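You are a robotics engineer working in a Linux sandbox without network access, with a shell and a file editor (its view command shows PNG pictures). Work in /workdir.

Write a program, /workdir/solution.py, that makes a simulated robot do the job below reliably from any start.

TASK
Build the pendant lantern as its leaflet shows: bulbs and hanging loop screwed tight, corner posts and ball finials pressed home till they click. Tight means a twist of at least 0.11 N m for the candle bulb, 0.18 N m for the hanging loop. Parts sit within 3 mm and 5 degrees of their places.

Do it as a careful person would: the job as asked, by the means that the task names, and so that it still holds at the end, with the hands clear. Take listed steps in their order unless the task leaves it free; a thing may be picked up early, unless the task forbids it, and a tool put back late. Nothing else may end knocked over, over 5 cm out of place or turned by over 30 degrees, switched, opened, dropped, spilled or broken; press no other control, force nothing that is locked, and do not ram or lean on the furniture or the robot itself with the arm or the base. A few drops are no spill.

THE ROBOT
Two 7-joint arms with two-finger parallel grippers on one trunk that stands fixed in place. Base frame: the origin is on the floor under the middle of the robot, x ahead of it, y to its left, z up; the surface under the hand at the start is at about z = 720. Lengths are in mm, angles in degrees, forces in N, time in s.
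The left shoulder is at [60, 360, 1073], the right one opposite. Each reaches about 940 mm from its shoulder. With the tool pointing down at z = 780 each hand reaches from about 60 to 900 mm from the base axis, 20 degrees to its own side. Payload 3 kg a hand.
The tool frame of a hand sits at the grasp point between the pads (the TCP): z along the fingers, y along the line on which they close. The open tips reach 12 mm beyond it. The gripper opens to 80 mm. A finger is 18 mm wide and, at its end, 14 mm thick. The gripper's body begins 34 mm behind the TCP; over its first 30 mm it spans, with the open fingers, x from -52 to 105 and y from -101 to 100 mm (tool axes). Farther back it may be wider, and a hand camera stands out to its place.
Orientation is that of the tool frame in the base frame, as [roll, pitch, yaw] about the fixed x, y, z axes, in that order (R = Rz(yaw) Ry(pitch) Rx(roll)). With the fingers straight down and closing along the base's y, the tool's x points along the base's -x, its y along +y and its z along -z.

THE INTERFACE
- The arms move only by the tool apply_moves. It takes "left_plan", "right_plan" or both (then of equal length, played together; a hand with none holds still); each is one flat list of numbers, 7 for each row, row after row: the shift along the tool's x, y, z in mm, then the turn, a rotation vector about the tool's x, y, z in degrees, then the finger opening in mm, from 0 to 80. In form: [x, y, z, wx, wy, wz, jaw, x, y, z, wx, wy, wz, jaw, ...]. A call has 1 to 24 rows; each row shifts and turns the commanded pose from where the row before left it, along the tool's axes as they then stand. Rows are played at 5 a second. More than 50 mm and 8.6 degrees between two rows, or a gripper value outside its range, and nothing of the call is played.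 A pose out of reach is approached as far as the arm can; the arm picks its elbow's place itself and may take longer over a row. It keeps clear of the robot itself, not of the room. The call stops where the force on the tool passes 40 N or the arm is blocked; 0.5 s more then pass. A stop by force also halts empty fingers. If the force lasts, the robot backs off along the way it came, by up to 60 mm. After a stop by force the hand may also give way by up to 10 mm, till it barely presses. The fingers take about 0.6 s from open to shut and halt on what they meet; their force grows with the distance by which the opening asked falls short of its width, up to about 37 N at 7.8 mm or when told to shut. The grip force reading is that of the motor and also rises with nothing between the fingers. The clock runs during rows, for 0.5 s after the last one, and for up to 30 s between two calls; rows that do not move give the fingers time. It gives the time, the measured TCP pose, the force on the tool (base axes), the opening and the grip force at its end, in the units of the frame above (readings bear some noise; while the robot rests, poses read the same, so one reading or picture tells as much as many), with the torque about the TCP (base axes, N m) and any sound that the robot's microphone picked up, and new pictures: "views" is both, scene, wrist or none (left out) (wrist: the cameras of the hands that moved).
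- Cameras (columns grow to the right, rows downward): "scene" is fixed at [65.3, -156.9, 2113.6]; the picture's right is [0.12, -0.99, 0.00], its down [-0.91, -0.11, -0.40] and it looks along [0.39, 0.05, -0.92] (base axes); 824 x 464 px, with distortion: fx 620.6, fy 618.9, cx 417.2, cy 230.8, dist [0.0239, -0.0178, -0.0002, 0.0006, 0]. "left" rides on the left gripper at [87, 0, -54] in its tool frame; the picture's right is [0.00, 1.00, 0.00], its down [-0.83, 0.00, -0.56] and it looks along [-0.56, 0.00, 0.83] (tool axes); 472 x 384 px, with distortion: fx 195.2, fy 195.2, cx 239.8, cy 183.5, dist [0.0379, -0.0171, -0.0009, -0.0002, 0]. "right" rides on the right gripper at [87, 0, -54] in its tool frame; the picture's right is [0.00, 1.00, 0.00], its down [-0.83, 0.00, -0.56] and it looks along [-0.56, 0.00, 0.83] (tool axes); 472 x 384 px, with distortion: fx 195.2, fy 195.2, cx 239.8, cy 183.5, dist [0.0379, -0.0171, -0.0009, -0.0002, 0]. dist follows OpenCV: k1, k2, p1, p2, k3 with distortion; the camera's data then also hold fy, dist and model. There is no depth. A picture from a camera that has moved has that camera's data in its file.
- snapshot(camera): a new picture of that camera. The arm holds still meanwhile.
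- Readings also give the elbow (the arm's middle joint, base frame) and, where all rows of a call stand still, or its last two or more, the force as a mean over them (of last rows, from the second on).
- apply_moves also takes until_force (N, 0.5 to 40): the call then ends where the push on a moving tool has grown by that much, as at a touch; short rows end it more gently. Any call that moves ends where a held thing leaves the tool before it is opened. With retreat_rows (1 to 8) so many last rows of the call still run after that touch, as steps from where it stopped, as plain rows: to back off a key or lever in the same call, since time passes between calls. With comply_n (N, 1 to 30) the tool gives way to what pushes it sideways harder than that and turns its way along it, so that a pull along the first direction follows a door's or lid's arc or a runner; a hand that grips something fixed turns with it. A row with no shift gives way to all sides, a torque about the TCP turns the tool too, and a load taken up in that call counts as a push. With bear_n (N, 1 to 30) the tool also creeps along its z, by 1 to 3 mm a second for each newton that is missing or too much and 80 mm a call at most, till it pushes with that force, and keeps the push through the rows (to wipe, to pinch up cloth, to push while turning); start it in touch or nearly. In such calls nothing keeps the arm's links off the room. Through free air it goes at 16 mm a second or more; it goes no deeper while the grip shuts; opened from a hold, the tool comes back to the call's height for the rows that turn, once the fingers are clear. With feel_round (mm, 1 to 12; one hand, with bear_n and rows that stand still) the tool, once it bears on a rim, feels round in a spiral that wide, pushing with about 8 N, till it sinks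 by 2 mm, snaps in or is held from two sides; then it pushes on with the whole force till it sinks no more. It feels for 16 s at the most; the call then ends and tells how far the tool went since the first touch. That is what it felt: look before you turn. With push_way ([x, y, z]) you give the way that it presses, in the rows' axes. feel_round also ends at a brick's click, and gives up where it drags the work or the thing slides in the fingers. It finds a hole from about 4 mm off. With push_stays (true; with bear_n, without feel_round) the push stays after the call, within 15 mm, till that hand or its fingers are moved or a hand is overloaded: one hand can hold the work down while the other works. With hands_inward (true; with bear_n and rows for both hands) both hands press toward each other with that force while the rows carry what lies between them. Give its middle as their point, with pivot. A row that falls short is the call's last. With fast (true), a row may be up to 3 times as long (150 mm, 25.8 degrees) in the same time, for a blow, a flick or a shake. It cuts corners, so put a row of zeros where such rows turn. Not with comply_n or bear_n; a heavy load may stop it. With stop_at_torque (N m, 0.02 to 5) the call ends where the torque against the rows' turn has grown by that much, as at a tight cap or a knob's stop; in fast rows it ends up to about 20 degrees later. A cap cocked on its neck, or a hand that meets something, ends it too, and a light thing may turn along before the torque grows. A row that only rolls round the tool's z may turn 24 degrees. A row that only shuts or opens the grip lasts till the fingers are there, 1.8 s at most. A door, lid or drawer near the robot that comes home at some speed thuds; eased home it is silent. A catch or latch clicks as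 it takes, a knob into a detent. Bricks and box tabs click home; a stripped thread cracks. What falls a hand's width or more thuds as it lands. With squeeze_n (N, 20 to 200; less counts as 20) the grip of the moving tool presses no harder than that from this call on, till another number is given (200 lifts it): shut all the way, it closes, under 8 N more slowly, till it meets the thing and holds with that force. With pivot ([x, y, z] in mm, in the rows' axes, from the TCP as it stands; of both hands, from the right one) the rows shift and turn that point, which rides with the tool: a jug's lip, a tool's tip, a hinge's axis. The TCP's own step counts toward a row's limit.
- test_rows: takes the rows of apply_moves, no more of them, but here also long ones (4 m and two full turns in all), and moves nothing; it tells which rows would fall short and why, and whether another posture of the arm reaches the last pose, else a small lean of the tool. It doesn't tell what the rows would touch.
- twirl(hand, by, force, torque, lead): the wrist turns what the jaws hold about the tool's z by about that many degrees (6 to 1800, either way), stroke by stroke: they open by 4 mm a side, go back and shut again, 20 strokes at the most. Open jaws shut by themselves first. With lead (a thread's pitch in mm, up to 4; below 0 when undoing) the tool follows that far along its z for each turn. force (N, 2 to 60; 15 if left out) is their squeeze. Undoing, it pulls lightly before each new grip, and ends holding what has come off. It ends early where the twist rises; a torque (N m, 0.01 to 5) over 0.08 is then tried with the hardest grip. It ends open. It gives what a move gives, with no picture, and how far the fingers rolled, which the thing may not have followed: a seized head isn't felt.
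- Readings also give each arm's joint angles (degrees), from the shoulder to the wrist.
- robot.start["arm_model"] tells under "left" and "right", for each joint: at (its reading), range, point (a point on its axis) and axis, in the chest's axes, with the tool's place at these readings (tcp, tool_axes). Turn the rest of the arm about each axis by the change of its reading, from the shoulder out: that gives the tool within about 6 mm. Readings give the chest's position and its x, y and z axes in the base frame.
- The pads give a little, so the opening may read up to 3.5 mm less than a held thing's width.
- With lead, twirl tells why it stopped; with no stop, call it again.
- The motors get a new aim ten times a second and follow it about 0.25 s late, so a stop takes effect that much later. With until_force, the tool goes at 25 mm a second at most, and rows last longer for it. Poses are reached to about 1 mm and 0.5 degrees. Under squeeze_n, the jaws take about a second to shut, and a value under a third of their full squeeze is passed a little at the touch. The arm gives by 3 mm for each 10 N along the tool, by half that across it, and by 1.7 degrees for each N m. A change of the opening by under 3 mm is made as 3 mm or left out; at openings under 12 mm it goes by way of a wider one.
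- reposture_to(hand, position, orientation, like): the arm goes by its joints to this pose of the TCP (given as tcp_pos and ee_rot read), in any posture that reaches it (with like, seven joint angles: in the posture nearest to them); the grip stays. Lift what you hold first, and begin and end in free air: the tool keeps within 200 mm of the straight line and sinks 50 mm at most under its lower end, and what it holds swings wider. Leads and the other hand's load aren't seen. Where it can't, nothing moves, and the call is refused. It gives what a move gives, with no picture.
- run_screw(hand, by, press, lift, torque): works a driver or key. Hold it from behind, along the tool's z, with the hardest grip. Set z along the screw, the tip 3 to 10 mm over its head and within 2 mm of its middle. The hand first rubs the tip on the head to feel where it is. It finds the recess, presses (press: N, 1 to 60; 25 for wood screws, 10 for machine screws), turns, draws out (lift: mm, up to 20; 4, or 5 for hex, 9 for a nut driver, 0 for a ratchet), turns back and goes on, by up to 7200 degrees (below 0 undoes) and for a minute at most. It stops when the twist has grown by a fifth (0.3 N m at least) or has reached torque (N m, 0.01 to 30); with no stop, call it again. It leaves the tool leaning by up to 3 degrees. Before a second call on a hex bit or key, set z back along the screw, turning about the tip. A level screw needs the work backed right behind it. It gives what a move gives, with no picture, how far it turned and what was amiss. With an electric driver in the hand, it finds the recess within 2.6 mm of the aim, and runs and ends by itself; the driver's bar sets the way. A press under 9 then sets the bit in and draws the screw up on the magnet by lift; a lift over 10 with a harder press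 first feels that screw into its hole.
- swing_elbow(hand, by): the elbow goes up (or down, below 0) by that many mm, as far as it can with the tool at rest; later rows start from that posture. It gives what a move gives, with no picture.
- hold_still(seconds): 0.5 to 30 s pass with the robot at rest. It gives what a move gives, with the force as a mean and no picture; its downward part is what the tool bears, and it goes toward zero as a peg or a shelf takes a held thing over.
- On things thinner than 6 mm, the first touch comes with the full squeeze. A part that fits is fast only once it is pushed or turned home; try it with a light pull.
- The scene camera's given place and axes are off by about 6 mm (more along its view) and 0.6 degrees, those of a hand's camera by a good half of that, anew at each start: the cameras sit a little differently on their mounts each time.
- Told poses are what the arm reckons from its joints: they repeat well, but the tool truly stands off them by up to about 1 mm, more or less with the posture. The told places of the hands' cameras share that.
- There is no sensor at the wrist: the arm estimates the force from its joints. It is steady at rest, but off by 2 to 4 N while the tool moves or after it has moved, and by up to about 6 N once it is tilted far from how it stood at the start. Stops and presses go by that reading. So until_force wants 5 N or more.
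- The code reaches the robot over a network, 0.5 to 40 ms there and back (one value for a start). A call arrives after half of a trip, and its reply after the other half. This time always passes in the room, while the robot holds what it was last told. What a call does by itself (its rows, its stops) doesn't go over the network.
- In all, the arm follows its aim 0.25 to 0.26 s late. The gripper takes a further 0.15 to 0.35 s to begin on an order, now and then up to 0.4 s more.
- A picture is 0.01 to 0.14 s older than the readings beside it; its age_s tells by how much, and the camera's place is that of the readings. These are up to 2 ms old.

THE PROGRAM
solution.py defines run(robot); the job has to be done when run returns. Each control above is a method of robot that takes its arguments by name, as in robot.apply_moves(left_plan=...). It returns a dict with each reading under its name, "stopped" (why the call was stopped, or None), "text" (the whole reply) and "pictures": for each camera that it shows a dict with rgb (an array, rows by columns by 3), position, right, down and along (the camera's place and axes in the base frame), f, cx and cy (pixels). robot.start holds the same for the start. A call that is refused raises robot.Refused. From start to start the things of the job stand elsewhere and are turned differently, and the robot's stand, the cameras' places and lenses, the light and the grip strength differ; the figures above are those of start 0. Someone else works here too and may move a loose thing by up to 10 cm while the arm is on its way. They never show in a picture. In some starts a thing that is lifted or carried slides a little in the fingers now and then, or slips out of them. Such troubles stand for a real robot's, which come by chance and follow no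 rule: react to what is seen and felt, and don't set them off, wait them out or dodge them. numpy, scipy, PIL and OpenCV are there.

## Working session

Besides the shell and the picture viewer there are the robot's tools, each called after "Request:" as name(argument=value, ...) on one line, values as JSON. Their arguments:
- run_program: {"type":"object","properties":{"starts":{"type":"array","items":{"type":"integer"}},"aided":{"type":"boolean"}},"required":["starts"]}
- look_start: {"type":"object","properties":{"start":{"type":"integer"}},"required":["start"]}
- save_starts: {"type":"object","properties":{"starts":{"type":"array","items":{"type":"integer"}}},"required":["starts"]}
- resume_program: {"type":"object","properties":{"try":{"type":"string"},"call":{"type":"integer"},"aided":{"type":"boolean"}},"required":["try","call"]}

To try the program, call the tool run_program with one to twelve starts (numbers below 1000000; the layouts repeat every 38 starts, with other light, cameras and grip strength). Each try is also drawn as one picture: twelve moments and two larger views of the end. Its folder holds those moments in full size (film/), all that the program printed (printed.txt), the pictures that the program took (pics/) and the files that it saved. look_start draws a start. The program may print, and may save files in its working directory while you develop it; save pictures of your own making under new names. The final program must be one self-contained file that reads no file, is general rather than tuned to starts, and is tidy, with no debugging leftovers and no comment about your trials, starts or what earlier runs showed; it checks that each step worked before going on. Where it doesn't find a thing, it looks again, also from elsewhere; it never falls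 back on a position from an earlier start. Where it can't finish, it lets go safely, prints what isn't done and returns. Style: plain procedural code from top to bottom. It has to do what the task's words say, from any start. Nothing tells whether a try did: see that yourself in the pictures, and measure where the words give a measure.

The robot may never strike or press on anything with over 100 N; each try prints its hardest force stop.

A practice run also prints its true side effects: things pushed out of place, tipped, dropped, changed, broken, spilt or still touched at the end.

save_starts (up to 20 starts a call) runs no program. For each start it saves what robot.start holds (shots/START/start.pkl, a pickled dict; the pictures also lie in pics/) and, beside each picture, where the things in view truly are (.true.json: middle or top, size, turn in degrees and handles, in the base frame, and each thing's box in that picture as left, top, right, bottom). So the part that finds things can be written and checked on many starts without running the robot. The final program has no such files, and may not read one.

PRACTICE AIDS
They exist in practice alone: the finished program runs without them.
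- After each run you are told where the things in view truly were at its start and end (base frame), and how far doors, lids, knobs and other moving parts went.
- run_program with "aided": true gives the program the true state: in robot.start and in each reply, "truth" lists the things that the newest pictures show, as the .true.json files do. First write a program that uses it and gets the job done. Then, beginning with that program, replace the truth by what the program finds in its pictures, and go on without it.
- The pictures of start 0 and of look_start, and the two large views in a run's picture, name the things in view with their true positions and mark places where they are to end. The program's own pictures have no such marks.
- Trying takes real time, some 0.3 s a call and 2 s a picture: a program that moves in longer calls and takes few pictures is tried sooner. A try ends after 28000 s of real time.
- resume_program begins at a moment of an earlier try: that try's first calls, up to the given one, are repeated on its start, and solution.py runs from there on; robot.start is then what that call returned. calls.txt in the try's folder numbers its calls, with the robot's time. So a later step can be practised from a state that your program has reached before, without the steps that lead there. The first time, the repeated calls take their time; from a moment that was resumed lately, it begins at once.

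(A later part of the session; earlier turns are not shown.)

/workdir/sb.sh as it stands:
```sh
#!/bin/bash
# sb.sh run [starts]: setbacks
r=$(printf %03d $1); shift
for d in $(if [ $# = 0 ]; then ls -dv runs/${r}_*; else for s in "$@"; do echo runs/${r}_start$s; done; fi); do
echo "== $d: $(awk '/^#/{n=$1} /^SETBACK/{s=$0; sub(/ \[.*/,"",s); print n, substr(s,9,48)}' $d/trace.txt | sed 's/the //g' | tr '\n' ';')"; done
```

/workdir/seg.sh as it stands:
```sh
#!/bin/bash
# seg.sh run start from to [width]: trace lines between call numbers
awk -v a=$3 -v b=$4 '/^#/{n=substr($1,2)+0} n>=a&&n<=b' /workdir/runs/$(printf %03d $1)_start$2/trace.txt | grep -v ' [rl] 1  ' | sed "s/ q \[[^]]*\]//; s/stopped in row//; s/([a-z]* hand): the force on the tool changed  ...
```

Request:
run_program(starts=[125,127,123,163,201,135,137,138,139,141,142,143])

```text
start 125: the program ran to its end; ended at 2367 s after 959 calls; force stops 0; side effects: none; picture: runs/051_start125/film.png
truly, at the start (base frame, mm): lantern base middle [716.0, -47.0, 765.0], turned 179.0 degrees; drip cup middle [512.0, 45.0, 726.0], turned -102.0 degrees; candle sleeve middle [659.0, -433.0, 747.0], turned 8.0 degrees; drip cup middle [529.0, -140.0, 726.0], turned -20.0 degrees; candle sleeve middle [661.0, -201.0, 747.0], turned 46.0 degrees; drip cup middle [917.0, -309.0, 726.0], turned 30.0 degrees; candle sleeve middle [590.0, -137.0, 747.0], turned -12.0 degrees; lantern roof middle [675.0, 159.0, 756.0], turned -168.0 degrees; crown collar middle [590.0, -69.0, 726.0], turned 129.0 degrees; candle bulb middle [770.0, -231.0, 736.0], turned -89.0 degrees; candle bulb middle [857.0, -203.0, 736.0], turned 70.0 degrees; candle bulb middle [761.0, -415.0, 736.0], turned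 105.0 degrees; corner post middle [591.0, 334.0, 825.0], turned -92.0 degrees; ball finial middle [591.0, -213.0, 729.0], turned -56.0 degrees; corner post middle [647.0, 332.0, 825.0], turned -92.0 degrees; ball finial middle [501.0, -23.0, 729.0], turned -111.0 degrees
truly, at the end (base frame, mm): lantern base middle [715.0, -47.0, 765.0], turned 179.0 degrees; drip cup middle [714.0, -83.0, 748.0], turned -88.0 degrees; candle sleeve middle [747.0, -30.0, 781.0], turned 7.0 degrees; drip cup middle [747.0, -30.0, 748.0], turned 10.0 degrees; candle sleeve middle [714.0, -84.0, 781.0], turned 44.0 degrees; drip cup middle [683.0, -28.0, 748.0], turned 29.0 degrees; candle sleeve middle [683.0, -28.0, 781.0], turned -16.0 degrees; lantern roof middle [715.0, -47.0, 939.0], turned 178.0 degrees; crown collar middle [714.0, -47.0, 961.0], turned 131.0 degrees; candle bulb middle [714.0, -84.0, 837.0], turned -66.0 degrees; candle bulb middle [747.0, -29.0, 837.0], turned 158.0 degrees; candle bulb middle [683.0, -28.0, 837.0], turned 174.0 degrees; corner post middle [789.0, 24.0, 826.0], turned -91.0 degrees; ball finial middle [789.0, 24.0, 928.0], turned 66.0 degrees; corner post middle [643.0, 28.0, 826.0], turned -1.0 degrees; ball finial middle [786.0, -121.0, 928.0], turned -106.0 degrees
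Setback: the fingers did not close on the loop.
Setback: it took a push to get at a loop.
The lantern is built.

start 127: the program ran to its end; ended at 1497 s after 787 calls; force stops 0; side effects: none; picture: runs/051_start127/film.png
truly, at the start (base frame, mm): lantern base middle [534.0, -153.0, 765.0], turned 87.0 degrees; drip cup middle [894.0, -218.0, 726.0], turned 43.0 degrees; candle sleeve middle [701.0, -183.0, 747.0], turned 119.0 degrees; drip cup middle [546.0, -322.0, 726.0], turned 114.0 degrees; candle sleeve middle [403.0, -160.0, 747.0], turned 94.0 degrees; drip cup middle [747.0, -279.0, 726.0], turned -48.0 degrees; candle sleeve middle [433.0, -314.0, 747.0], turned 83.0 degrees; lantern roof middle [639.0, 89.0, 756.0], turned -63.0 degrees; crown collar middle [714.0, -121.0, 726.0], turned 58.0 degrees; candle bulb middle [747.0, -450.0, 736.0], turned -144.0 degrees; candle bulb middle [400.0, -238.0, 736.0], turned -122.0 degrees; candle bulb middle [440.0, -482.0, 736.0], turned 155.0 degrees; corner post middle [547.0, 274.0, 825.0], turned -87.0 degrees; corner post middle [602.0, 277.0, 825.0], turned -87.0 degrees; ball finial middle [470.0, 34.0, 729.0], turned 123.0 degrees; corner post middle [658.0, 280.0, 825.0], turned -87.0 degrees
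truly, at the end (base frame, mm): lantern base middle [535.0, -168.0, 765.0], turned 83.0 degrees; drip cup middle [499.0, -162.0, 748.0], turned -1.0 degrees; candle sleeve middle [548.0, -201.0, 781.0], turned 113.0 degrees; drip cup middle [556.0, -138.0, 748.0], turned 108.0 degrees; candle sleeve middle [557.0, -137.0, 781.0], turned 86.0 degrees; drip cup middle [548.0, -201.0, 748.0], turned -55.0 degrees; candle sleeve middle [577.0, -214.0, 737.0], turned -27.0 degrees; lantern roof middle [639.0, 89.0, 756.0], turned -63.0 degrees; crown collar middle [714.0, -121.0, 726.0], turned 58.0 degrees; candle bulb middle [747.0, -450.0, 736.0], turned -144.0 degrees; candle bulb middle [400.0, -238.0, 736.0], turned -122.0 degrees; candle bulb middle [440.0, -482.0, 736.0], turned 155.0 degrees; corner post middle [547.0, 274.0, 825.0], turned -87.0 degrees; ball finial middle [431.0, 90.0, 729.0], turned -99.0 degrees; corner post middle [602.0, 277.0, 825.0], turned -87.0 degrees; ball finial middle [470.0, 34.0, 729.0], turned 123.0 degrees
Setback: the cup slipped out of the fingers.
Setback: the sleeve slipped out of the fingers.
Setback: it took a push to get at a sleeve.
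Setback: it took a push to get at a sleeve.
Setback: it took a push to get at a sleeve.
Setback: it took a push to get at a sleeve.
Setback: it took a push to get at a sleeve.
Setback: it took a push to get at a sleeve.
Not built in: sleeve, bulb, bulb, bulb, post, post, post, post, roof, finial, finial, finial, finial, collar, loop.

start 123: the program ran to its end; ended at 2105 s after 886 calls; force stops 0; side effects: none; picture: runs/051_start123/film.png
truly, at the start (base frame, mm): lantern base middle [725.0, -5.0, 765.0], turned -81.0 degrees; drip cup middle [553.0, -22.0, 726.0], turned -179.0 degrees; candle sleeve middle [691.0, -231.0, 747.0], turned 180.0 degrees; drip cup middle [878.0, -206.0, 726.0], turned 178.0 degrees; candle sleeve middle [647.0, -156.0, 747.0], turned 9.0 degrees; drip cup middle [609.0, -250.0, 726.0], turned -135.0 degrees; candle sleeve middle [713.0, -412.0, 747.0], turned 85.0 degrees; lantern roof middle [801.0, 214.0, 756.0], turned -88.0 degrees; crown collar middle [701.0, -154.0, 726.0], turned -19.0 degrees; candle bulb middle [811.0, -200.0, 736.0], turned -60.0 degrees; candle bulb middle [745.0, -178.0, 736.0], turned -71.0 degrees; candle bulb middle [773.0, -443.0, 736.0], turned -94.0 degrees; corner post middle [675.0, 363.0, 825.0], turned -81.0 degrees; ball finial middle [527.0, 278.0, 729.0], turned 40.0 degrees; corner post middle [731.0, 372.0, 825.0], turned -81.0 degrees; ball finial middle [579.0, -127.0, 729.0], turned 32.0 degrees
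truly, at the end (base frame, mm): lantern base middle [724.0, -5.0, 765.0], turned -81.0 degrees; drip cup middle [760.0, 1.0, 748.0], turned 175.0 degrees; drip cup middle [700.0, 24.0, 748.0], turned 142.0 degrees; candle sleeve middle [711.0, -40.0, 781.0], turned 3.0 degrees; drip cup middle [711.0, -39.0, 748.0], turned -108.0 degrees; candle sleeve middle [701.0, 23.0, 781.0], turned 79.0 degrees; lantern roof middle [724.0, -5.0, 939.0], turned -81.0 degrees; crown collar middle [724.0, -5.0, 961.0], turned -10.0 degrees; candle bulb middle [701.0, 24.0, 837.0], turned 169.0 degrees; candle bulb middle [711.0, -40.0, 837.0], turned -68.0 degrees; candle bulb middle [761.0, 1.0, 837.0], turned -57.0 degrees; corner post middle [808.0, -65.0, 826.0], turned -80.0 degrees; ball finial middle [808.0, -65.0, 928.0], turned -106.0 degrees; corner post middle [784.0, 79.0, 826.0], turned -81.0 degrees; ball finial middle [640.0, 55.0, 928.0], turned 151.0 degrees; corner post middle [664.0, -89.0, 826.0], turned -81.0 degrees
Setback: the cup slipped out of the fingers.
The lantern is built.

start 163: the program ran to its end; ended at 2854 s after 1371 calls; force stops 0; side effects: none; picture: runs/051_start163/film.png
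truly, at the start (base frame, mm): lantern base middle [716.0, -47.0, 765.0], turned 179.0 degrees; drip cup middle [512.0, 45.0, 726.0], turned -102.0 degrees; candle sleeve middle [659.0, -433.0, 747.0], turned 8.0 degrees; drip cup middle [529.0, -140.0, 726.0], turned -20.0 degrees; candle sleeve middle [662.0, -201.0, 747.0], turned 46.0 degrees; drip cup middle [917.0, -309.0, 726.0], turned 30.0 degrees; candle sleeve middle [590.0, -137.0, 747.0], turned -12.0 degrees; lantern roof middle [674.0, 159.0, 756.0], turned -168.0 degrees; crown collar middle [590.0, -69.0, 726.0], turned 129.0 degrees; candle bulb middle [770.0, -231.0, 736.0], turned -89.0 degrees; candle bulb middle [857.0, -202.0, 736.0], turned 70.0 degrees; candle bulb middle [761.0, -415.0, 736.0], turned 105.0 degrees; corner post middle [591.0, 334.0, 825.0], turned -92.0 degrees; ball finial middle [591.0, -213.0, 729.0], turned -56.0 degrees; corner post middle [647.0, 332.0, 825.0], turned -92.0 degrees; ball finial middle [501.0, -22.0, 729.0], turned -111.0 degrees
truly, at the end (base frame, mm): lantern base middle [716.0, -47.0, 765.0], turned 178.0 degrees; drip cup middle [715.0, -84.0, 748.0], turned -88.0 degrees; candle sleeve middle [748.0, -30.0, 781.0], turned 6.0 degrees; drip cup middle [748.0, -30.0, 748.0], turned 9.0 degrees; candle sleeve middle [716.0, -84.0, 781.0], turned 44.0 degrees; drip cup middle [684.0, -28.0, 748.0], turned 28.0 degrees; candle sleeve middle [685.0, -28.0, 781.0], turned -13.0 degrees; lantern roof middle [716.0, -47.0, 939.0], turned 179.0 degrees; crown collar middle [715.0, -47.0, 961.0], turned 129.0 degrees; candle bulb middle [715.0, -84.0, 837.0], turned -68.0 degrees; candle bulb middle [748.0, -29.0, 837.0], turned 158.0 degrees;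 candle bulb middle [684.0, -28.0, 837.0], turned 171.0 degrees; corner post middle [791.0, 24.0, 826.0], turned -91.0 degrees; ball finial middle [791.0, 24.0, 928.0], turned 67.0 degrees; corner post middle [645.0, 28.0, 826.0], turned -91.0 degrees; ball finial middle [787.0, -122.0, 928.0], turned -104.0 degrees
Setback: the fingers did not close on the loop.
Setback: the fingers did not close on the loop.
Setback: the post does not go onto its place.
Setback: the finial slipped out of the fingers.
Setback: no loop is within reach.
Setback: no loop is within reach.
Setback: no loop is within reach.
Setback: no loop is within reach.
Setback: no loop is within reach.
Setback: no loop is within reach.
Setback: no loop is within reach.
Not built in: loop.

start 201: the program ran to its end; ended at 2447 s after 1082 calls; force stops 0; side effects: none; picture: runs/051_start201/film.png
truly, at the start (base frame, mm): lantern base middle [716.0, -47.0, 765.0], turned 179.0 degrees; drip cup middle [512.0, 45.0, 726.0], turned -102.0 degrees; candle sleeve middle [659.0, -433.0, 747.0], turned 8.0 degrees; drip cup middle [529.0, -140.0, 726.0], turned -20.0 degrees; candle sleeve middle [661.0, -201.0, 747.0], turned 46.0 degrees; drip cup middle [917.0, -309.0, 726.0], turned 30.0 degrees; candle sleeve middle [590.0, -137.0, 747.0], turned -12.0 degrees; lantern roof middle [675.0, 159.0, 756.0], turned -168.0 degrees; crown collar middle [590.0, -69.0, 726.0], turned 129.0 degrees; candle bulb middle [770.0, -231.0, 736.0], turned -89.0 degrees; candle bulb middle [857.0, -203.0, 736.0], turned 70.0 degrees; candle bulb middle [761.0, -415.0, 736.0], turned 105.0 degrees; corner post middle [591.0, 334.0, 825.0], turned -92.0 degrees; ball finial middle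 [591.0, -213.0, 729.0], turned -56.0 degrees; corner post middle [647.0, 332.0, 825.0], turned -92.0 degrees; ball finial middle [501.0, -23.0, 729.0], turned -111.0 degrees
truly, at the end (base frame, mm): lantern base middle [716.0, -47.0, 765.0], turned 178.0 degrees; drip cup middle [714.0, -83.0, 748.0], turned -89.0 degrees; candle sleeve middle [748.0, -29.0, 781.0], turned 9.0 degrees; drip cup middle [749.0, -29.0, 748.0], turned 8.0 degrees; candle sleeve middle [716.0, -84.0, 781.0], turned 44.0 degrees; drip cup middle [686.0, -27.0, 748.0], turned 28.0 degrees; candle sleeve middle [684.0, -27.0, 781.0], turned -14.0 degrees; lantern roof middle [716.0, -47.0, 939.0], turned 178.0 degrees; crown collar middle [715.0, -47.0, 961.0], turned 158.0 degrees; candle bulb middle [715.0, -84.0, 837.0], turned -69.0 degrees; candle bulb middle [684.0, -27.0, 837.0], turned 173.0 degrees; candle bulb middle [749.0, -29.0, 837.0], turned 159.0 degrees; corner post middle [791.0, 24.0, 826.0], turned -91.0 degrees; ball finial middle [641.0, -118.0, 928.0], turned -122.0 degrees; corner post middle [645.0, 28.0, 826.0], turned -92.0 degrees; ball finial middle [787.0, -122.0, 928.0], turned -106.0 degrees
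Setback: the fingers did not close on the loop.
Setback: no loop is within reach.
Setback: no loop is within reach.
Setback: no loop is within reach.
Setback: no loop is within reach.
Setback: no loop is within reach.
Setback: no loop is within reach.
Setback: no loop is within reach.
Not built in: loop.

start 135: the program ran to its end; ended at 2030 s after 834 calls; force stops 0; side effects: none; picture: runs/051_start135/film.png
truly, at the start (base frame, mm): lantern base middle [739.0, -76.0, 765.0], turned -88.0 degrees; drip cup middle [868.0, -481.0, 726.0], turned 179.0 degrees; candle sleeve middle [530.0, -45.0, 747.0], turned -119.0 degrees; drip cup middle [553.0, -229.0, 726.0], turned -137.0 degrees; candle sleeve middle [652.0, -195.0, 747.0], turned 124.0 degrees; drip cup middle [652.0, -536.0, 726.0], turned -131.0 degrees; candle sleeve middle [746.0, -513.0, 747.0], turned -4.0 degrees; lantern roof middle [755.0, 115.0, 756.0], turned -90.0 degrees; crown collar middle [801.0, -242.0, 726.0], turned 127.0 degrees; candle bulb middle [650.0, -274.0, 736.0], turned -44.0 degrees; candle bulb middle [814.0, -497.0, 736.0], turned -120.0 degrees; candle bulb middle [796.0, -360.0, 736.0], turned 78.0 degrees; corner post middle [615.0, 273.0, 825.0], turned -94.0 degrees; ball finial middle [530.0, 190.0, 729.0], turned 108.0 degrees; corner post middle [671.0, 269.0, 825.0], turned -94.0 degrees; ball finial middle [841.0, 288.0, 729.0], turned -178.0 degrees
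truly, at the end (base frame, mm): lantern base middle [739.0, -76.0, 765.0], turned -89.0 degrees; drip cup middle [720.0, -44.0, 748.0], turned 150.0 degrees; candle sleeve middle [775.0, -76.0, 781.0], turned -115.0 degrees; drip cup middle [777.0, -75.0, 748.0], turned -135.0 degrees; candle sleeve middle [720.0, -45.0, 781.0], turned 125.0 degrees; drip cup middle [721.0, -108.0, 748.0], turned -130.0 degrees; candle sleeve middle [721.0, -109.0, 781.0], turned -3.0 degrees; lantern roof middle [739.0, -76.0, 939.0], turned -89.0 degrees; crown collar middle [739.0, -76.0, 961.0], turned 112.0 degrees; candle bulb middle [776.0, -75.0, 837.0], turned -80.0 degrees; candle bulb middle [721.0, -109.0, 837.0], turned -37.0 degrees; candle bulb middle [720.0, -44.0, 837.0], turned 158.0 degrees; corner post middle [813.0, -148.0, 826.0], turned -89.0 degrees; ball finial middle [813.0, -148.0, 928.0], turned -110.0 degrees; corner post middle [811.0, -2.0, 826.0], turned -89.0 degrees; ball finial middle [665.0, -4.0, 928.0], turned 167.0 degrees
The lantern is built.

start 137: the program ran to its end; ended at 2312 s after 941 calls; force stops 0; side effects: none; picture: runs/051_start137/film.png
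truly, at the start (base frame, mm): lantern base middle [728.0, -30.0, 765.0], turned -18.0 degrees; drip cup middle [574.0, -225.0, 726.0], turned 94.0 degrees; candle sleeve middle [457.0, -299.0, 747.0], turned 28.0 degrees; drip cup middle [764.0, -218.0, 726.0], turned 38.0 degrees; candle sleeve middle [586.0, -139.0, 747.0], turned -9.0 degrees; drip cup middle [905.0, -124.0, 726.0], turned -171.0 degrees; candle sleeve middle [848.0, -256.0, 747.0], turned 33.0 degrees; lantern roof middle [752.0, 198.0, 756.0], turned -95.0 degrees; crown collar middle [598.0, -442.0, 726.0], turned 53.0 degrees; candle bulb middle [513.0, -311.0, 736.0], turned -47.0 degrees; candle bulb middle [496.0, -63.0, 736.0], turned 149.0 degrees; candle bulb middle [844.0, -322.0, 736.0], turned -78.0 degrees; corner post middle [574.0, 408.0, 825.0], turned -93.0 degrees; ball finial middle [504.0, 398.0, 729.0], turned -21.0 degrees; corner post middle [630.0, 405.0, 825.0], turned -93.0 degrees; ball finial middle [556.0, 252.0, 729.0], turned -158.0 degrees
truly, at the end (base frame, mm): lantern base middle [727.0, -31.0, 765.0], turned -18.0 degrees; drip cup middle [752.0, -59.0, 748.0], turned 106.0 degrees; candle sleeve middle [739.0, 5.0, 781.0], turned 27.0 degrees; drip cup middle [739.0, 4.0, 748.0], turned 20.0 degrees; candle sleeve middle [752.0, -59.0, 781.0], turned -13.0 degrees; drip cup middle [692.0, -39.0, 748.0], turned 157.0 degrees; candle sleeve middle [691.0, -39.0, 781.0], turned 42.0 degrees; lantern roof middle [727.0, -31.0, 939.0], turned -108.0 degrees; crown collar middle [727.0, -31.0, 961.0], turned 44.0 degrees; candle bulb middle [739.0, 4.0, 837.0], turned 171.0 degrees; candle bulb middle [752.0, -58.0, 837.0], turned -66.0 degrees; candle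 bulb middle [691.0, -38.0, 837.0], turned 170.0 degrees; corner post middle [681.0, 61.0, 826.0], turned -108.0 degrees; ball finial middle [681.0, 61.0, 928.0], turned 63.0 degrees; corner post middle [635.0, -77.0, 826.0], turned -108.0 degrees; ball finial middle [819.0, 16.0, 928.0], turned 106.0 degrees
Setback: the sleeve slipped out of the fingers.
Setback: the post slid in the fingers.
The lantern is built.

start 138: the program ran to its end; ended at 2196 s after 930 calls; force stops 0; side effects: none; picture: runs/051_start138/film.png
truly, at the start (base frame, mm): lantern base middle [601.0, -28.0, 765.0], turned -90.0 degrees; drip cup middle [415.0, -171.0, 726.0], turned 91.0 degrees; candle sleeve middle [464.0, -16.0, 747.0], turned -87.0 degrees; drip cup middle [469.0, -434.0, 726.0], turned 83.0 degrees; candle sleeve middle [850.0, -85.0, 747.0], turned -9.0 degrees; drip cup middle [743.0, 29.0, 726.0], turned -69.0 degrees; candle sleeve middle [496.0, -248.0, 747.0], turned 4.0 degrees; lantern roof middle [630.0, 168.0, 756.0], turned -84.0 degrees; crown collar middle [728.0, -290.0, 726.0], turned 178.0 degrees; candle bulb middle [347.0, -142.0, 736.0], turned 103.0 degrees; candle bulb middle [717.0, -246.0, 736.0], turned -91.0 degrees; candle bulb middle [676.0, -208.0, 736.0], turned -63.0 degrees; corner post middle [532.0, 358.0, 825.0], turned -86.0 degrees; ball finial middle [448.0, 77.0, 729.0], turned 95.0 degrees; corner post middle [587.0, 362.0, 825.0], turned -86.0 degrees; ball finial middle [410.0, -21.0, 729.0], turned 174.0 degrees
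truly, at the end (base frame, mm): lantern base middle [601.0, -28.0, 765.0], turned -90.0 degrees; drip cup middle [639.0, -28.0, 748.0], turned 91.0 degrees; candle sleeve middle [637.0, -28.0, 781.0], turned -87.0 degrees; drip cup middle [582.0, -60.0, 748.0], turned 82.0 degrees; candle sleeve middle [582.0, 4.0, 781.0], turned 51.0 degrees; drip cup middle [582.0, 4.0, 748.0], turned -84.0 degrees; candle sleeve middle [582.0, -59.0, 781.0], turned 7.0 degrees; lantern roof middle [601.0, -28.0, 939.0], turned -91.0 degrees; crown collar middle [601.0, -28.0, 961.0], turned 178.0 degrees; candle bulb middle [638.0, -28.0, 837.0], turned 100.0 degrees; candle bulb middle [582.0, -60.0, 837.0], turned -82.0 degrees; candle bulb middle [582.0, 4.0, 837.0], turned 161.0 degrees; corner post middle [528.0, 45.0, 826.0], turned -90.0 degrees; corner post middle [528.0, -101.0, 826.0], turned -90.0 degrees; ball finial middle [528.0, 45.0, 928.0], turned 168.0 degrees; corner post middle [674.0, 45.0, 826.0], turned 180.0 degrees
Setback: the roof slipped out of the fingers.
Setback: the finial slipped out of the fingers.
The lantern is built.

start 139: the program ran to its end; ended at 2175 s after 865 calls; force stops 0; side effects: none; picture: runs/051_start139/film.png
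truly, at the start (base frame, mm): lantern base middle [675.0, -50.0, 765.0], turned -90.0 degrees; drip cup middle [885.0, -286.0, 726.0], turned 120.0 degrees; candle sleeve middle [588.0, -446.0, 747.0], turned 166.0 degrees; drip cup middle [482.0, -74.0, 726.0], turned -130.0 degrees; candle sleeve middle [790.0, -267.0, 747.0], turned 11.0 degrees; drip cup middle [597.0, -289.0, 726.0], turned -180.0 degrees; candle sleeve middle [813.0, -18.0, 747.0], turned 115.0 degrees; lantern roof middle [644.0, 204.0, 756.0], turned 98.0 degrees; crown collar middle [751.0, -441.0, 726.0], turned 44.0 degrees; candle bulb middle [656.0, -187.0, 736.0], turned 83.0 degrees; candle bulb middle [523.0, -107.0, 736.0], turned -72.0 degrees; candle bulb middle [468.0, -175.0, 736.0], turned -83.0 degrees; corner post middle [646.0, 358.0, 825.0], turned -91.0 degrees; ball finial middle [444.0, 134.0, 729.0], turned -50.0 degrees; corner post middle [702.0, 357.0, 825.0], turned -91.0 degrees; ball finial middle [822.0, -100.0, 729.0], turned 131.0 degrees
truly, at the end (base frame, mm): lantern base middle [674.0, -50.0, 765.0], turned -90.0 degrees; drip cup middle [655.0, -18.0, 748.0], turned 90.0 degrees; candle sleeve middle [711.0, -50.0, 781.0], turned 165.0 degrees; drip cup middle [656.0, -82.0, 748.0], turned -43.0 degrees; candle sleeve middle [655.0, -83.0, 781.0], turned 12.0 degrees; drip cup middle [711.0, -49.0, 748.0], turned -180.0 degrees; candle sleeve middle [656.0, -18.0, 781.0], turned 116.0 degrees; lantern roof middle [675.0, -50.0, 939.0], turned 90.0 degrees; crown collar middle [674.0, -50.0, 961.0], turned 44.0 degrees; candle bulb middle [656.0, -18.0, 837.0], turned 160.0 degrees; candle bulb middle [656.0, -82.0, 837.0], turned -125.0 degrees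; candle bulb middle [711.0, -50.0, 837.0], turned 116.0 degrees; corner post middle [747.0, -123.0, 826.0], turned -180.0 degrees; ball finial middle [747.0, -123.0, 928.0], turned -104.0 degrees; corner post middle [747.0, 23.0, 826.0], turned -90.0 degrees; ball finial middle [601.0, 23.0, 928.0], turned 108.0 degrees
The lantern is built.

start 141: the program ran to its end; ended at 2022 s after 845 calls; force stops 0; side effects: none; picture: runs/051_start141/film.png
truly, at the start (base frame, mm): lantern base middle [715.0, 27.0, 765.0], turned -180.0 degrees; drip cup middle [512.0, 104.0, 726.0], turned 86.0 degrees; candle sleeve middle [576.0, -33.0, 747.0], turned 14.0 degrees; drip cup middle [439.0, -240.0, 726.0], turned 163.0 degrees; candle sleeve middle [519.0, -253.0, 747.0], turned -145.0 degrees; drip cup middle [435.0, 113.0, 726.0], turned 48.0 degrees; candle sleeve middle [453.0, 13.0, 747.0], turned 88.0 degrees; lantern roof middle [655.0, 215.0, 756.0], turned -90.0 degrees; crown collar middle [525.0, -154.0, 726.0], turned -64.0 degrees; candle bulb middle [716.0, -186.0, 736.0], turned 94.0 degrees; candle bulb middle [611.0, -145.0, 736.0], turned -57.0 degrees; candle bulb middle [482.0, -223.0, 736.0], turned 19.0 degrees; corner post middle [512.0, 358.0, 825.0], turned -90.0 degrees; ball finial middle [541.0, 220.0, 729.0], turned 25.0 degrees; corner post middle [568.0, 358.0, 825.0], turned -90.0 degrees; ball finial middle [471.0, 239.0, 729.0], turned -71.0 degrees
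truly, at the end (base frame, mm): lantern base middle [715.0, 28.0, 765.0], turned -180.0 degrees; drip cup middle [748.0, 46.0, 748.0], turned 89.0 degrees; candle sleeve middle [747.0, 46.0, 781.0], turned 14.0 degrees; drip cup middle [684.0, 46.0, 748.0], turned 133.0 degrees; candle sleeve middle [683.0, 46.0, 781.0], turned -144.0 degrees; drip cup middle [716.0, -9.0, 748.0], turned 46.0 degrees; candle sleeve middle [715.0, -10.0, 781.0], turned 90.0 degrees; lantern roof middle [715.0, 28.0, 939.0], turned -90.0 degrees; crown collar middle [716.0, 27.0, 961.0], turned -64.0 degrees; candle bulb middle [715.0, -9.0, 837.0], turned -65.0 degrees; candle bulb middle [683.0, 46.0, 837.0], turned 176.0 degrees; candle bulb middle [747.0, 46.0, 837.0], turned -10.0 degrees; corner post middle [642.0, 100.0, 826.0], turned -90.0 degrees; ball finial middle [788.0, 101.0, 928.0], turned 78.0 degrees; corner post middle [643.0, -46.0, 826.0], turned -90.0 degrees; ball finial middle [643.0, -46.0, 928.0], turned -120.0 degrees
The lantern is built.

start 142: the program ran to its end; ended at 2318 s after 1038 calls; force stops 0; side effects: none; picture: runs/051_start142/film.png
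truly, at the start (base frame, mm): lantern base middle [626.0, -9.0, 765.0], turned -86.0 degrees; drip cup middle [488.0, 54.0, 726.0], turned -108.0 degrees; candle sleeve middle [751.0, -104.0, 747.0], turned -141.0 degrees; drip cup middle [813.0, -148.0, 726.0], turned 147.0 degrees; candle sleeve middle [478.0, -21.0, 747.0], turned 72.0 degrees; drip cup middle [545.0, -246.0, 726.0], turned 82.0 degrees; candle sleeve middle [649.0, -397.0, 747.0], turned -95.0 degrees; lantern roof middle [664.0, 214.0, 756.0], turned -68.0 degrees; crown collar middle [625.0, -178.0, 726.0], turned 56.0 degrees; candle bulb middle [702.0, -401.0, 736.0], turned 96.0 degrees; candle bulb middle [429.0, -159.0, 736.0], turned 26.0 degrees; candle bulb middle [770.0, 7.0, 736.0], turned 24.0 degrees; corner post middle [521.0, 370.0, 825.0], turned -90.0 degrees; ball finial middle [441.0, 281.0, 729.0], turned 27.0 degrees; corner post middle [577.0, 370.0, 825.0], turned -90.0 degrees; ball finial middle [433.0, 167.0, 729.0], turned 19.0 degrees
truly, at the end (base frame, mm): lantern base middle [625.0, -9.0, 765.0], turned -86.0 degrees; drip cup middle [610.0, -42.0, 748.0], turned -103.0 degrees; candle sleeve middle [610.0, -43.0, 781.0], turned -135.0 degrees; drip cup middle [605.0, 21.0, 748.0], turned 121.0 degrees; candle sleeve middle [663.0, -6.0, 781.0], turned 63.0 degrees; drip cup middle [662.0, -6.0, 748.0], turned 86.0 degrees; candle sleeve middle [605.0, 22.0, 781.0], turned -79.0 degrees; lantern roof middle [625.0, -9.0, 939.0], turned -86.0 degrees; crown collar middle [626.0, -9.0, 961.0], turned 61.0 degrees; candle bulb middle [604.0, 22.0, 837.0], turned 137.0 degrees; candle bulb middle [662.0, -6.0, 837.0], turned -62.0 degrees; candle bulb middle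 [609.0, -42.0, 837.0], turned -61.0 degrees; ball finial middle [547.0, 58.0, 928.0], turned 132.0 degrees; corner post middle [558.0, -87.0, 826.0], turned -85.0 degrees; ball finial middle [558.0, -87.0, 928.0], turned -95.0 degrees; corner post middle [692.0, 70.0, 826.0], turned -86.0 degrees
Setback: the loop does not go onto its place.
The lantern is built.

start 143: the program ran to its end; ended at 1580 s after 726 calls; force stops 0; side effects: none; picture: runs/051_start143/film.png
truly, at the start (base frame, mm): lantern base middle [733.0, -84.0, 765.0], turned -94.0 degrees; drip cup middle [681.0, -233.0, 726.0], turned 160.0 degrees; candle sleeve middle [592.0, -142.0, 747.0], turned -158.0 degrees; drip cup middle [899.0, -204.0, 726.0], turned -26.0 degrees; candle sleeve middle [589.0, -39.0, 747.0], turned -112.0 degrees; drip cup middle [808.0, -294.0, 726.0], turned -114.0 degrees; candle sleeve middle [531.0, -422.0, 747.0], turned 79.0 degrees; lantern roof middle [790.0, 127.0, 756.0], turned -95.0 degrees; crown collar middle [586.0, 48.0, 726.0], turned -117.0 degrees; candle bulb middle [909.0, -337.0, 736.0], turned -49.0 degrees; candle bulb middle [884.0, -123.0, 736.0], turned 37.0 degrees; candle bulb middle [588.0, -464.0, 736.0], turned -86.0 degrees; corner post middle [607.0, 303.0, 825.0], turned -84.0 degrees; ball finial middle [647.0, 150.0, 729.0], turned 71.0 degrees; corner post middle [663.0, 309.0, 825.0], turned -84.0 degrees; ball finial middle [623.0, 196.0, 729.0], turned -1.0 degrees
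truly, at the end (base frame, mm): lantern base middle [733.0, -85.0, 765.0], turned -94.0 degrees; drip cup middle [770.0, -86.0, 748.0], turned 157.0 degrees; candle sleeve middle [712.0, -116.0, 781.0], turned -147.0 degrees; drip cup middle [717.0, -51.0, 748.0], turned -60.0 degrees; candle sleeve middle [770.0, -87.0, 781.0], turned -116.0 degrees; drip cup middle [713.0, -115.0, 748.0], turned -118.0 degrees; candle sleeve middle [717.0, -52.0, 781.0], turned 74.0 degrees; lantern roof middle [790.0, 127.0, 756.0], turned -95.0 degrees; crown collar middle [586.0, 48.0, 726.0], turned -117.0 degrees; candle bulb middle [712.0, -115.0, 837.0], turned 170.0 degrees; candle bulb middle [900.0, -73.0, 736.0], turned 48.0 degrees; candle bulb middle [770.0, -87.0, 837.0], turned -70.0 degrees; corner post middle [607.0, 303.0, 825.0], turned -84.0 degrees; ball finial middle [647.0, 150.0, 729.0], turned 71.0 degrees; corner post middle [663.0, 309.0, 825.0], turned -84.0 degrees; ball finial middle [623.0, 196.0, 729.0], turned -1.0 degrees
Setback: it took a push to get at a bulb.
Setback: it took a push to get at a bulb.
Setback: no bulb is within reach.
Setback: no bulb is within reach.
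Setback: no bulb is within reach.
Setback: no bulb is within reach.
Setback: no bulb is within reach.
Setback: no bulb is within reach.
Setback: no bulb is within reach.
Not built in: bulb, post, post, post, post, roof, finial, finial, finial, finial, collar, loop.
```

```bash
cd /workdir; ./sb.sh 51 125 163 201 127 143 142 | cut -c1-400; for s in 125 163 201; do echo "== $s"; for n in $(awk '/^#/{n=substr($1,2)} /^SETBACK the fingers did not/{print n}' runs/051_start$s/trace.txt); do ./seg.sh 51 $s $((n-9)) $n 150 | grep -v "SIGHT\|SEAT\|check_seat\|sight_\|SETBACK"; done; done
```

```text
== runs/051_start125: #425 fingers did not close on loop;#478 it took a push to get at a loop;
== runs/051_start163: #446 fingers did not close on loop;#501 fingers did not close on loop;#776 post does not go onto its place;#1015 finial slipped out of fingers;#1123 no loop is within reach;#1165 no loop is within reach;#1205 no loop is within reach;#1245 no loop is within reach;#1286 no loop is within reach;#1327 no loop is within reach;#1367 no loop is within reach;
== runs/051_start201: #445 fingers did not close on loop;#831 no loop is within reach;#872 no loop is within reach;#913 no loop is within reach;#955 no loop is within reach;#996 no loop is within reach;#1037 no loop is within reach;#1078 no loop is within reach;
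== runs/051_start127: #276 cup slipped out of fingers;#413 sleeve slipped out of fingers;#477 it took a push to get at a sleeve;#538 it took a push to get at a sleeve;#600 it took a push to get at a sleeve;#661 it took a push to get at a sleeve;#722 it took a push to get at a sleeve;#783 it took a push to get at a sleeve;
== runs/051_start143: #76 it took a push to get at a bulb;#127 it took a push to get at a bulb;#476 no bulb is within reach;#517 no bulb is within reach;#557 no bulb is within reach;#598 no bulb is within reach;#639 no bulb is within reach;#680 no bulb is within reach;#722 no bulb is within reach;
== runs/051_start142: #898 loop does not go onto its place;
== 125
#416 t1090 l 24 [379.1 558.8 1080.2] [30.1 0.1 0.1] F [0.3 -0.3 -1.] w 45.0 0.0 
#417 t1091 l 2 [379.3 558.9 1080.1] [30.1 0.1 0.1] F [0.2 -0.2 -1.2] w 45.0 0.1 
#418 t1097 r 24 [865.9 -119.9 794.3] [-35.9 0.1 26.2] F [-0.3 1.3 -1.2] w 44.5 0.1 
#419 t1098 r 2 [866. -120. 794.5] [-35.9 0.1 26.2] F [-0.4 1.3 -1.3] w 44.5 0.1 
#421 look 79
 fit loop look_again moved [-0. -0.5 0.] [-0.1 0.2 -0.1] agree 0.90 
 fit loop look_again moved [-1.4 -3.6 0.] [-0.1 27.8 -6.7] agree 0.12 
#422 t1100 r 4 jaw [866. -120. 794.5] [-35.9 0.1 26.2] F [-0.3 1.4 -1.2] w 44.5 0.1 
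#424 t1103 r 8 uf10.0} [866.2 -120.6 749.] [-35.3 0.1 26.2] F [-0.4 0.5 0.3] w 44.5 0.1 
#425 t1105 r 4 jaw [868.5 -121.3 756.9] [-35.4 -0.3 26.5] F [-1.6 -1.1 8.7] w 0.0 27.3 
== 163
#437 t1094 l 24 [380.7 560.9 1080.3] [29.9 0.1 0.1] F [0.6 0.2 -0.8] w 47.0 0.1 
#438 t1095 l 3 [381.1 560.4 1080.3] [29.8 0.1 0.2] F [-0.1 0.4 -0.6] w 47.0 0.1 
#439 t1102 r 24 [867.1 -121.4 794.5] [-36.1 -0.1 26.1] F [1.8 -0.3 -1.2] w 44.9 0.1 
#440 t1103 r 2 [867. -121.3 794.3] [-36.1 -0.1 26.1] F [1.5 -0.2 -0.9] w 44.9 0.1 
#442 look 82
 fit loop look_again moved [-0. 0. 0.] [-0.2 -0.1 0.] agree 0.83 
 fit loop look_again moved [1. -3.2 -0.] [0. 16.9 -4.] agree 0.14 
#443 t1105 r 4 jaw [867. -121.3 794.3] [-36.1 -0.1 26.1] F [1.7 0. -1.2] w 44.9 0.1 
#445 t1108 r 8 uf10.0} [866.2 -120.7 750.8] [-36.1 -0.1 26.1] F [0.5 0.7 0.4] w 44.9 0.0 
#446 t1110 r 4 jaw [867.8 -121.3 756.3] [-36. -0.4 26.5] F [0.6 -0.1 9.] w 0.0 24.6 
#492 t1205 l 24 [380.1 560.2 1079.9] [29.9 -0.3 -0.4] F [0.7 -0.4 -0.1] w 47.0 0.1 
#493 t1206 l 3 [380.2 560.2 1079.9] [29.9 -0.1 0.1] F [0.5 0.2 -0.2] w 47.0 0.3 
#494 t1211 r 24 [838.9 -144.6 817.4] [144.7 7.5 -24.1] F [0.1 -1. 0.3] w 48.0 0.1 
#495 t1212 r 3 [877.3 -110.7 796.] [159.2 8.4 -26.2] F [0.8 -0.8 0.6] w 48.0 0.1 
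#497 look 96
 fit loop look_again moved [-1.1 0.3 -0.] [0.1 2.8 -0.7] agree 0.74 
 fit loop look_again moved [-2.9 -1.4 0.] [-0.1 -26.3 6.3] agree 0.19 
#498 t1214 r 4 jaw [877.2 -110.4 795.6] [159.2 8.4 -26.2] F [0.9 -0.9 0.4] w 48.0 0.0 
#500 t1217 r 8 uf10.0} [876.1 -110.6 751.] [161.7 7.9 -25.8] F [-0.3 -0.7 -0.3] w 48.0 0.1 
#501 t1220 r 4 jaw [876.2 -110.8 750.6] [161.6 7.9 -25.8] F [0.2 -1.1 -1.1] w 0.0 24.5 
== 201
#437 look 78
PLAN loop right [865.7 -129.5 734.9] tilt 103.5 dir 53 yaw 143.3 pick [143.3 -0. -26.] to [663.5 -233.5 734.8] [45. 0. -25.9]
#438 t1104 r 24 [823.7 -133.9 843.8] [143.2 0.1 -26.] F [-1.2 -0.9 1.5] w 44.4 0.1 
#439 t1105 r 3 [867.3 -121.4 794.7] [143.4 -0. -26.1] F [-0.6 -1.7 1.1] w 44.4 0.0 
#441 look 79
 fit loop look_again moved [-0.9 0.2 0.] [-0. 1. -0.2] agree 0.88 
 fit loop look_again moved [-2.7 -3.1 0.] [-0. -23.4 5.6] agree 0.10 
#442 t1107 r 4 jaw [867.2 -121.1 794.4] [143.4 -0. -26.1] F [0.4 -0.8 1.8] w 44.4 0.0 
#444 t1110 r 8 uf10.0} [865.9 -120.4 749.5] [144.4 -0. -26.1] F [-1.4 -1.9 1.9] w 44.4 0.0 
#445 t1112 r 4 jaw [867.2 -121.9 753.7] [144.3 0.3 -26.3] F [-2.4 -2.9 8.1] w 0.0 24.3 
```

```bash
cd /workdir; ls; wc -l src/*; ls runs | tail -15
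```

```text
__pycache__
carries.py
dev0.py
devhook.py
devlib.py
devshapes.py
e1.py
e10.py
e11.py
e2.py
e3.py
e4.py
e5.py
e6.py
e7.py
e8.py
e9.py
ed.py
ends.py
ends2.py
ev.sh
exp.py
exp13.py
extra.py
eyes13.pkl
f30.py
f31.py
f32.py
f33.py
f34.py
f35.py
f36.py
falls.py
final.py
final_039.py
final_043.py
final_050.py
lint.py
loops.py
m1.py
m2.py
m3.py
mk.sh
mkres.py
mont.py
o1.txt
o2.txt
pics
probe.py
runs
sb.sh
seg.sh
sheet.py
shots
show.py
skip.py
slips.py
solution.py
src
src_029
src_030
src_032b
src_036
src_038
src_039
src_043
src_048
src_049
src_050
start0
stats.py
t.py
tdet.py
tplan.py
tr.sh
v
why.py
x1.py
x2.py
x3.py
x4.py
x5.py
x6.py
x7.py
    69 src/s1_basics.py
   114 src/s2_build.py
    71 src/s3_parts.py
   221 src/s4_vision.py
   204 src/s5_arm.py
   240 src/s6_room.py
   379 src/s7_find.py
   262 src/s8_plan.py
   627 src/s9_job.py
  2187 total
050_start132
050_start133
050_start134
051_start123
051_start125
051_start127
051_start135
051_start137
051_start138
051_start139
051_start141
051_start142
051_start143
051_start163
051_start201
```

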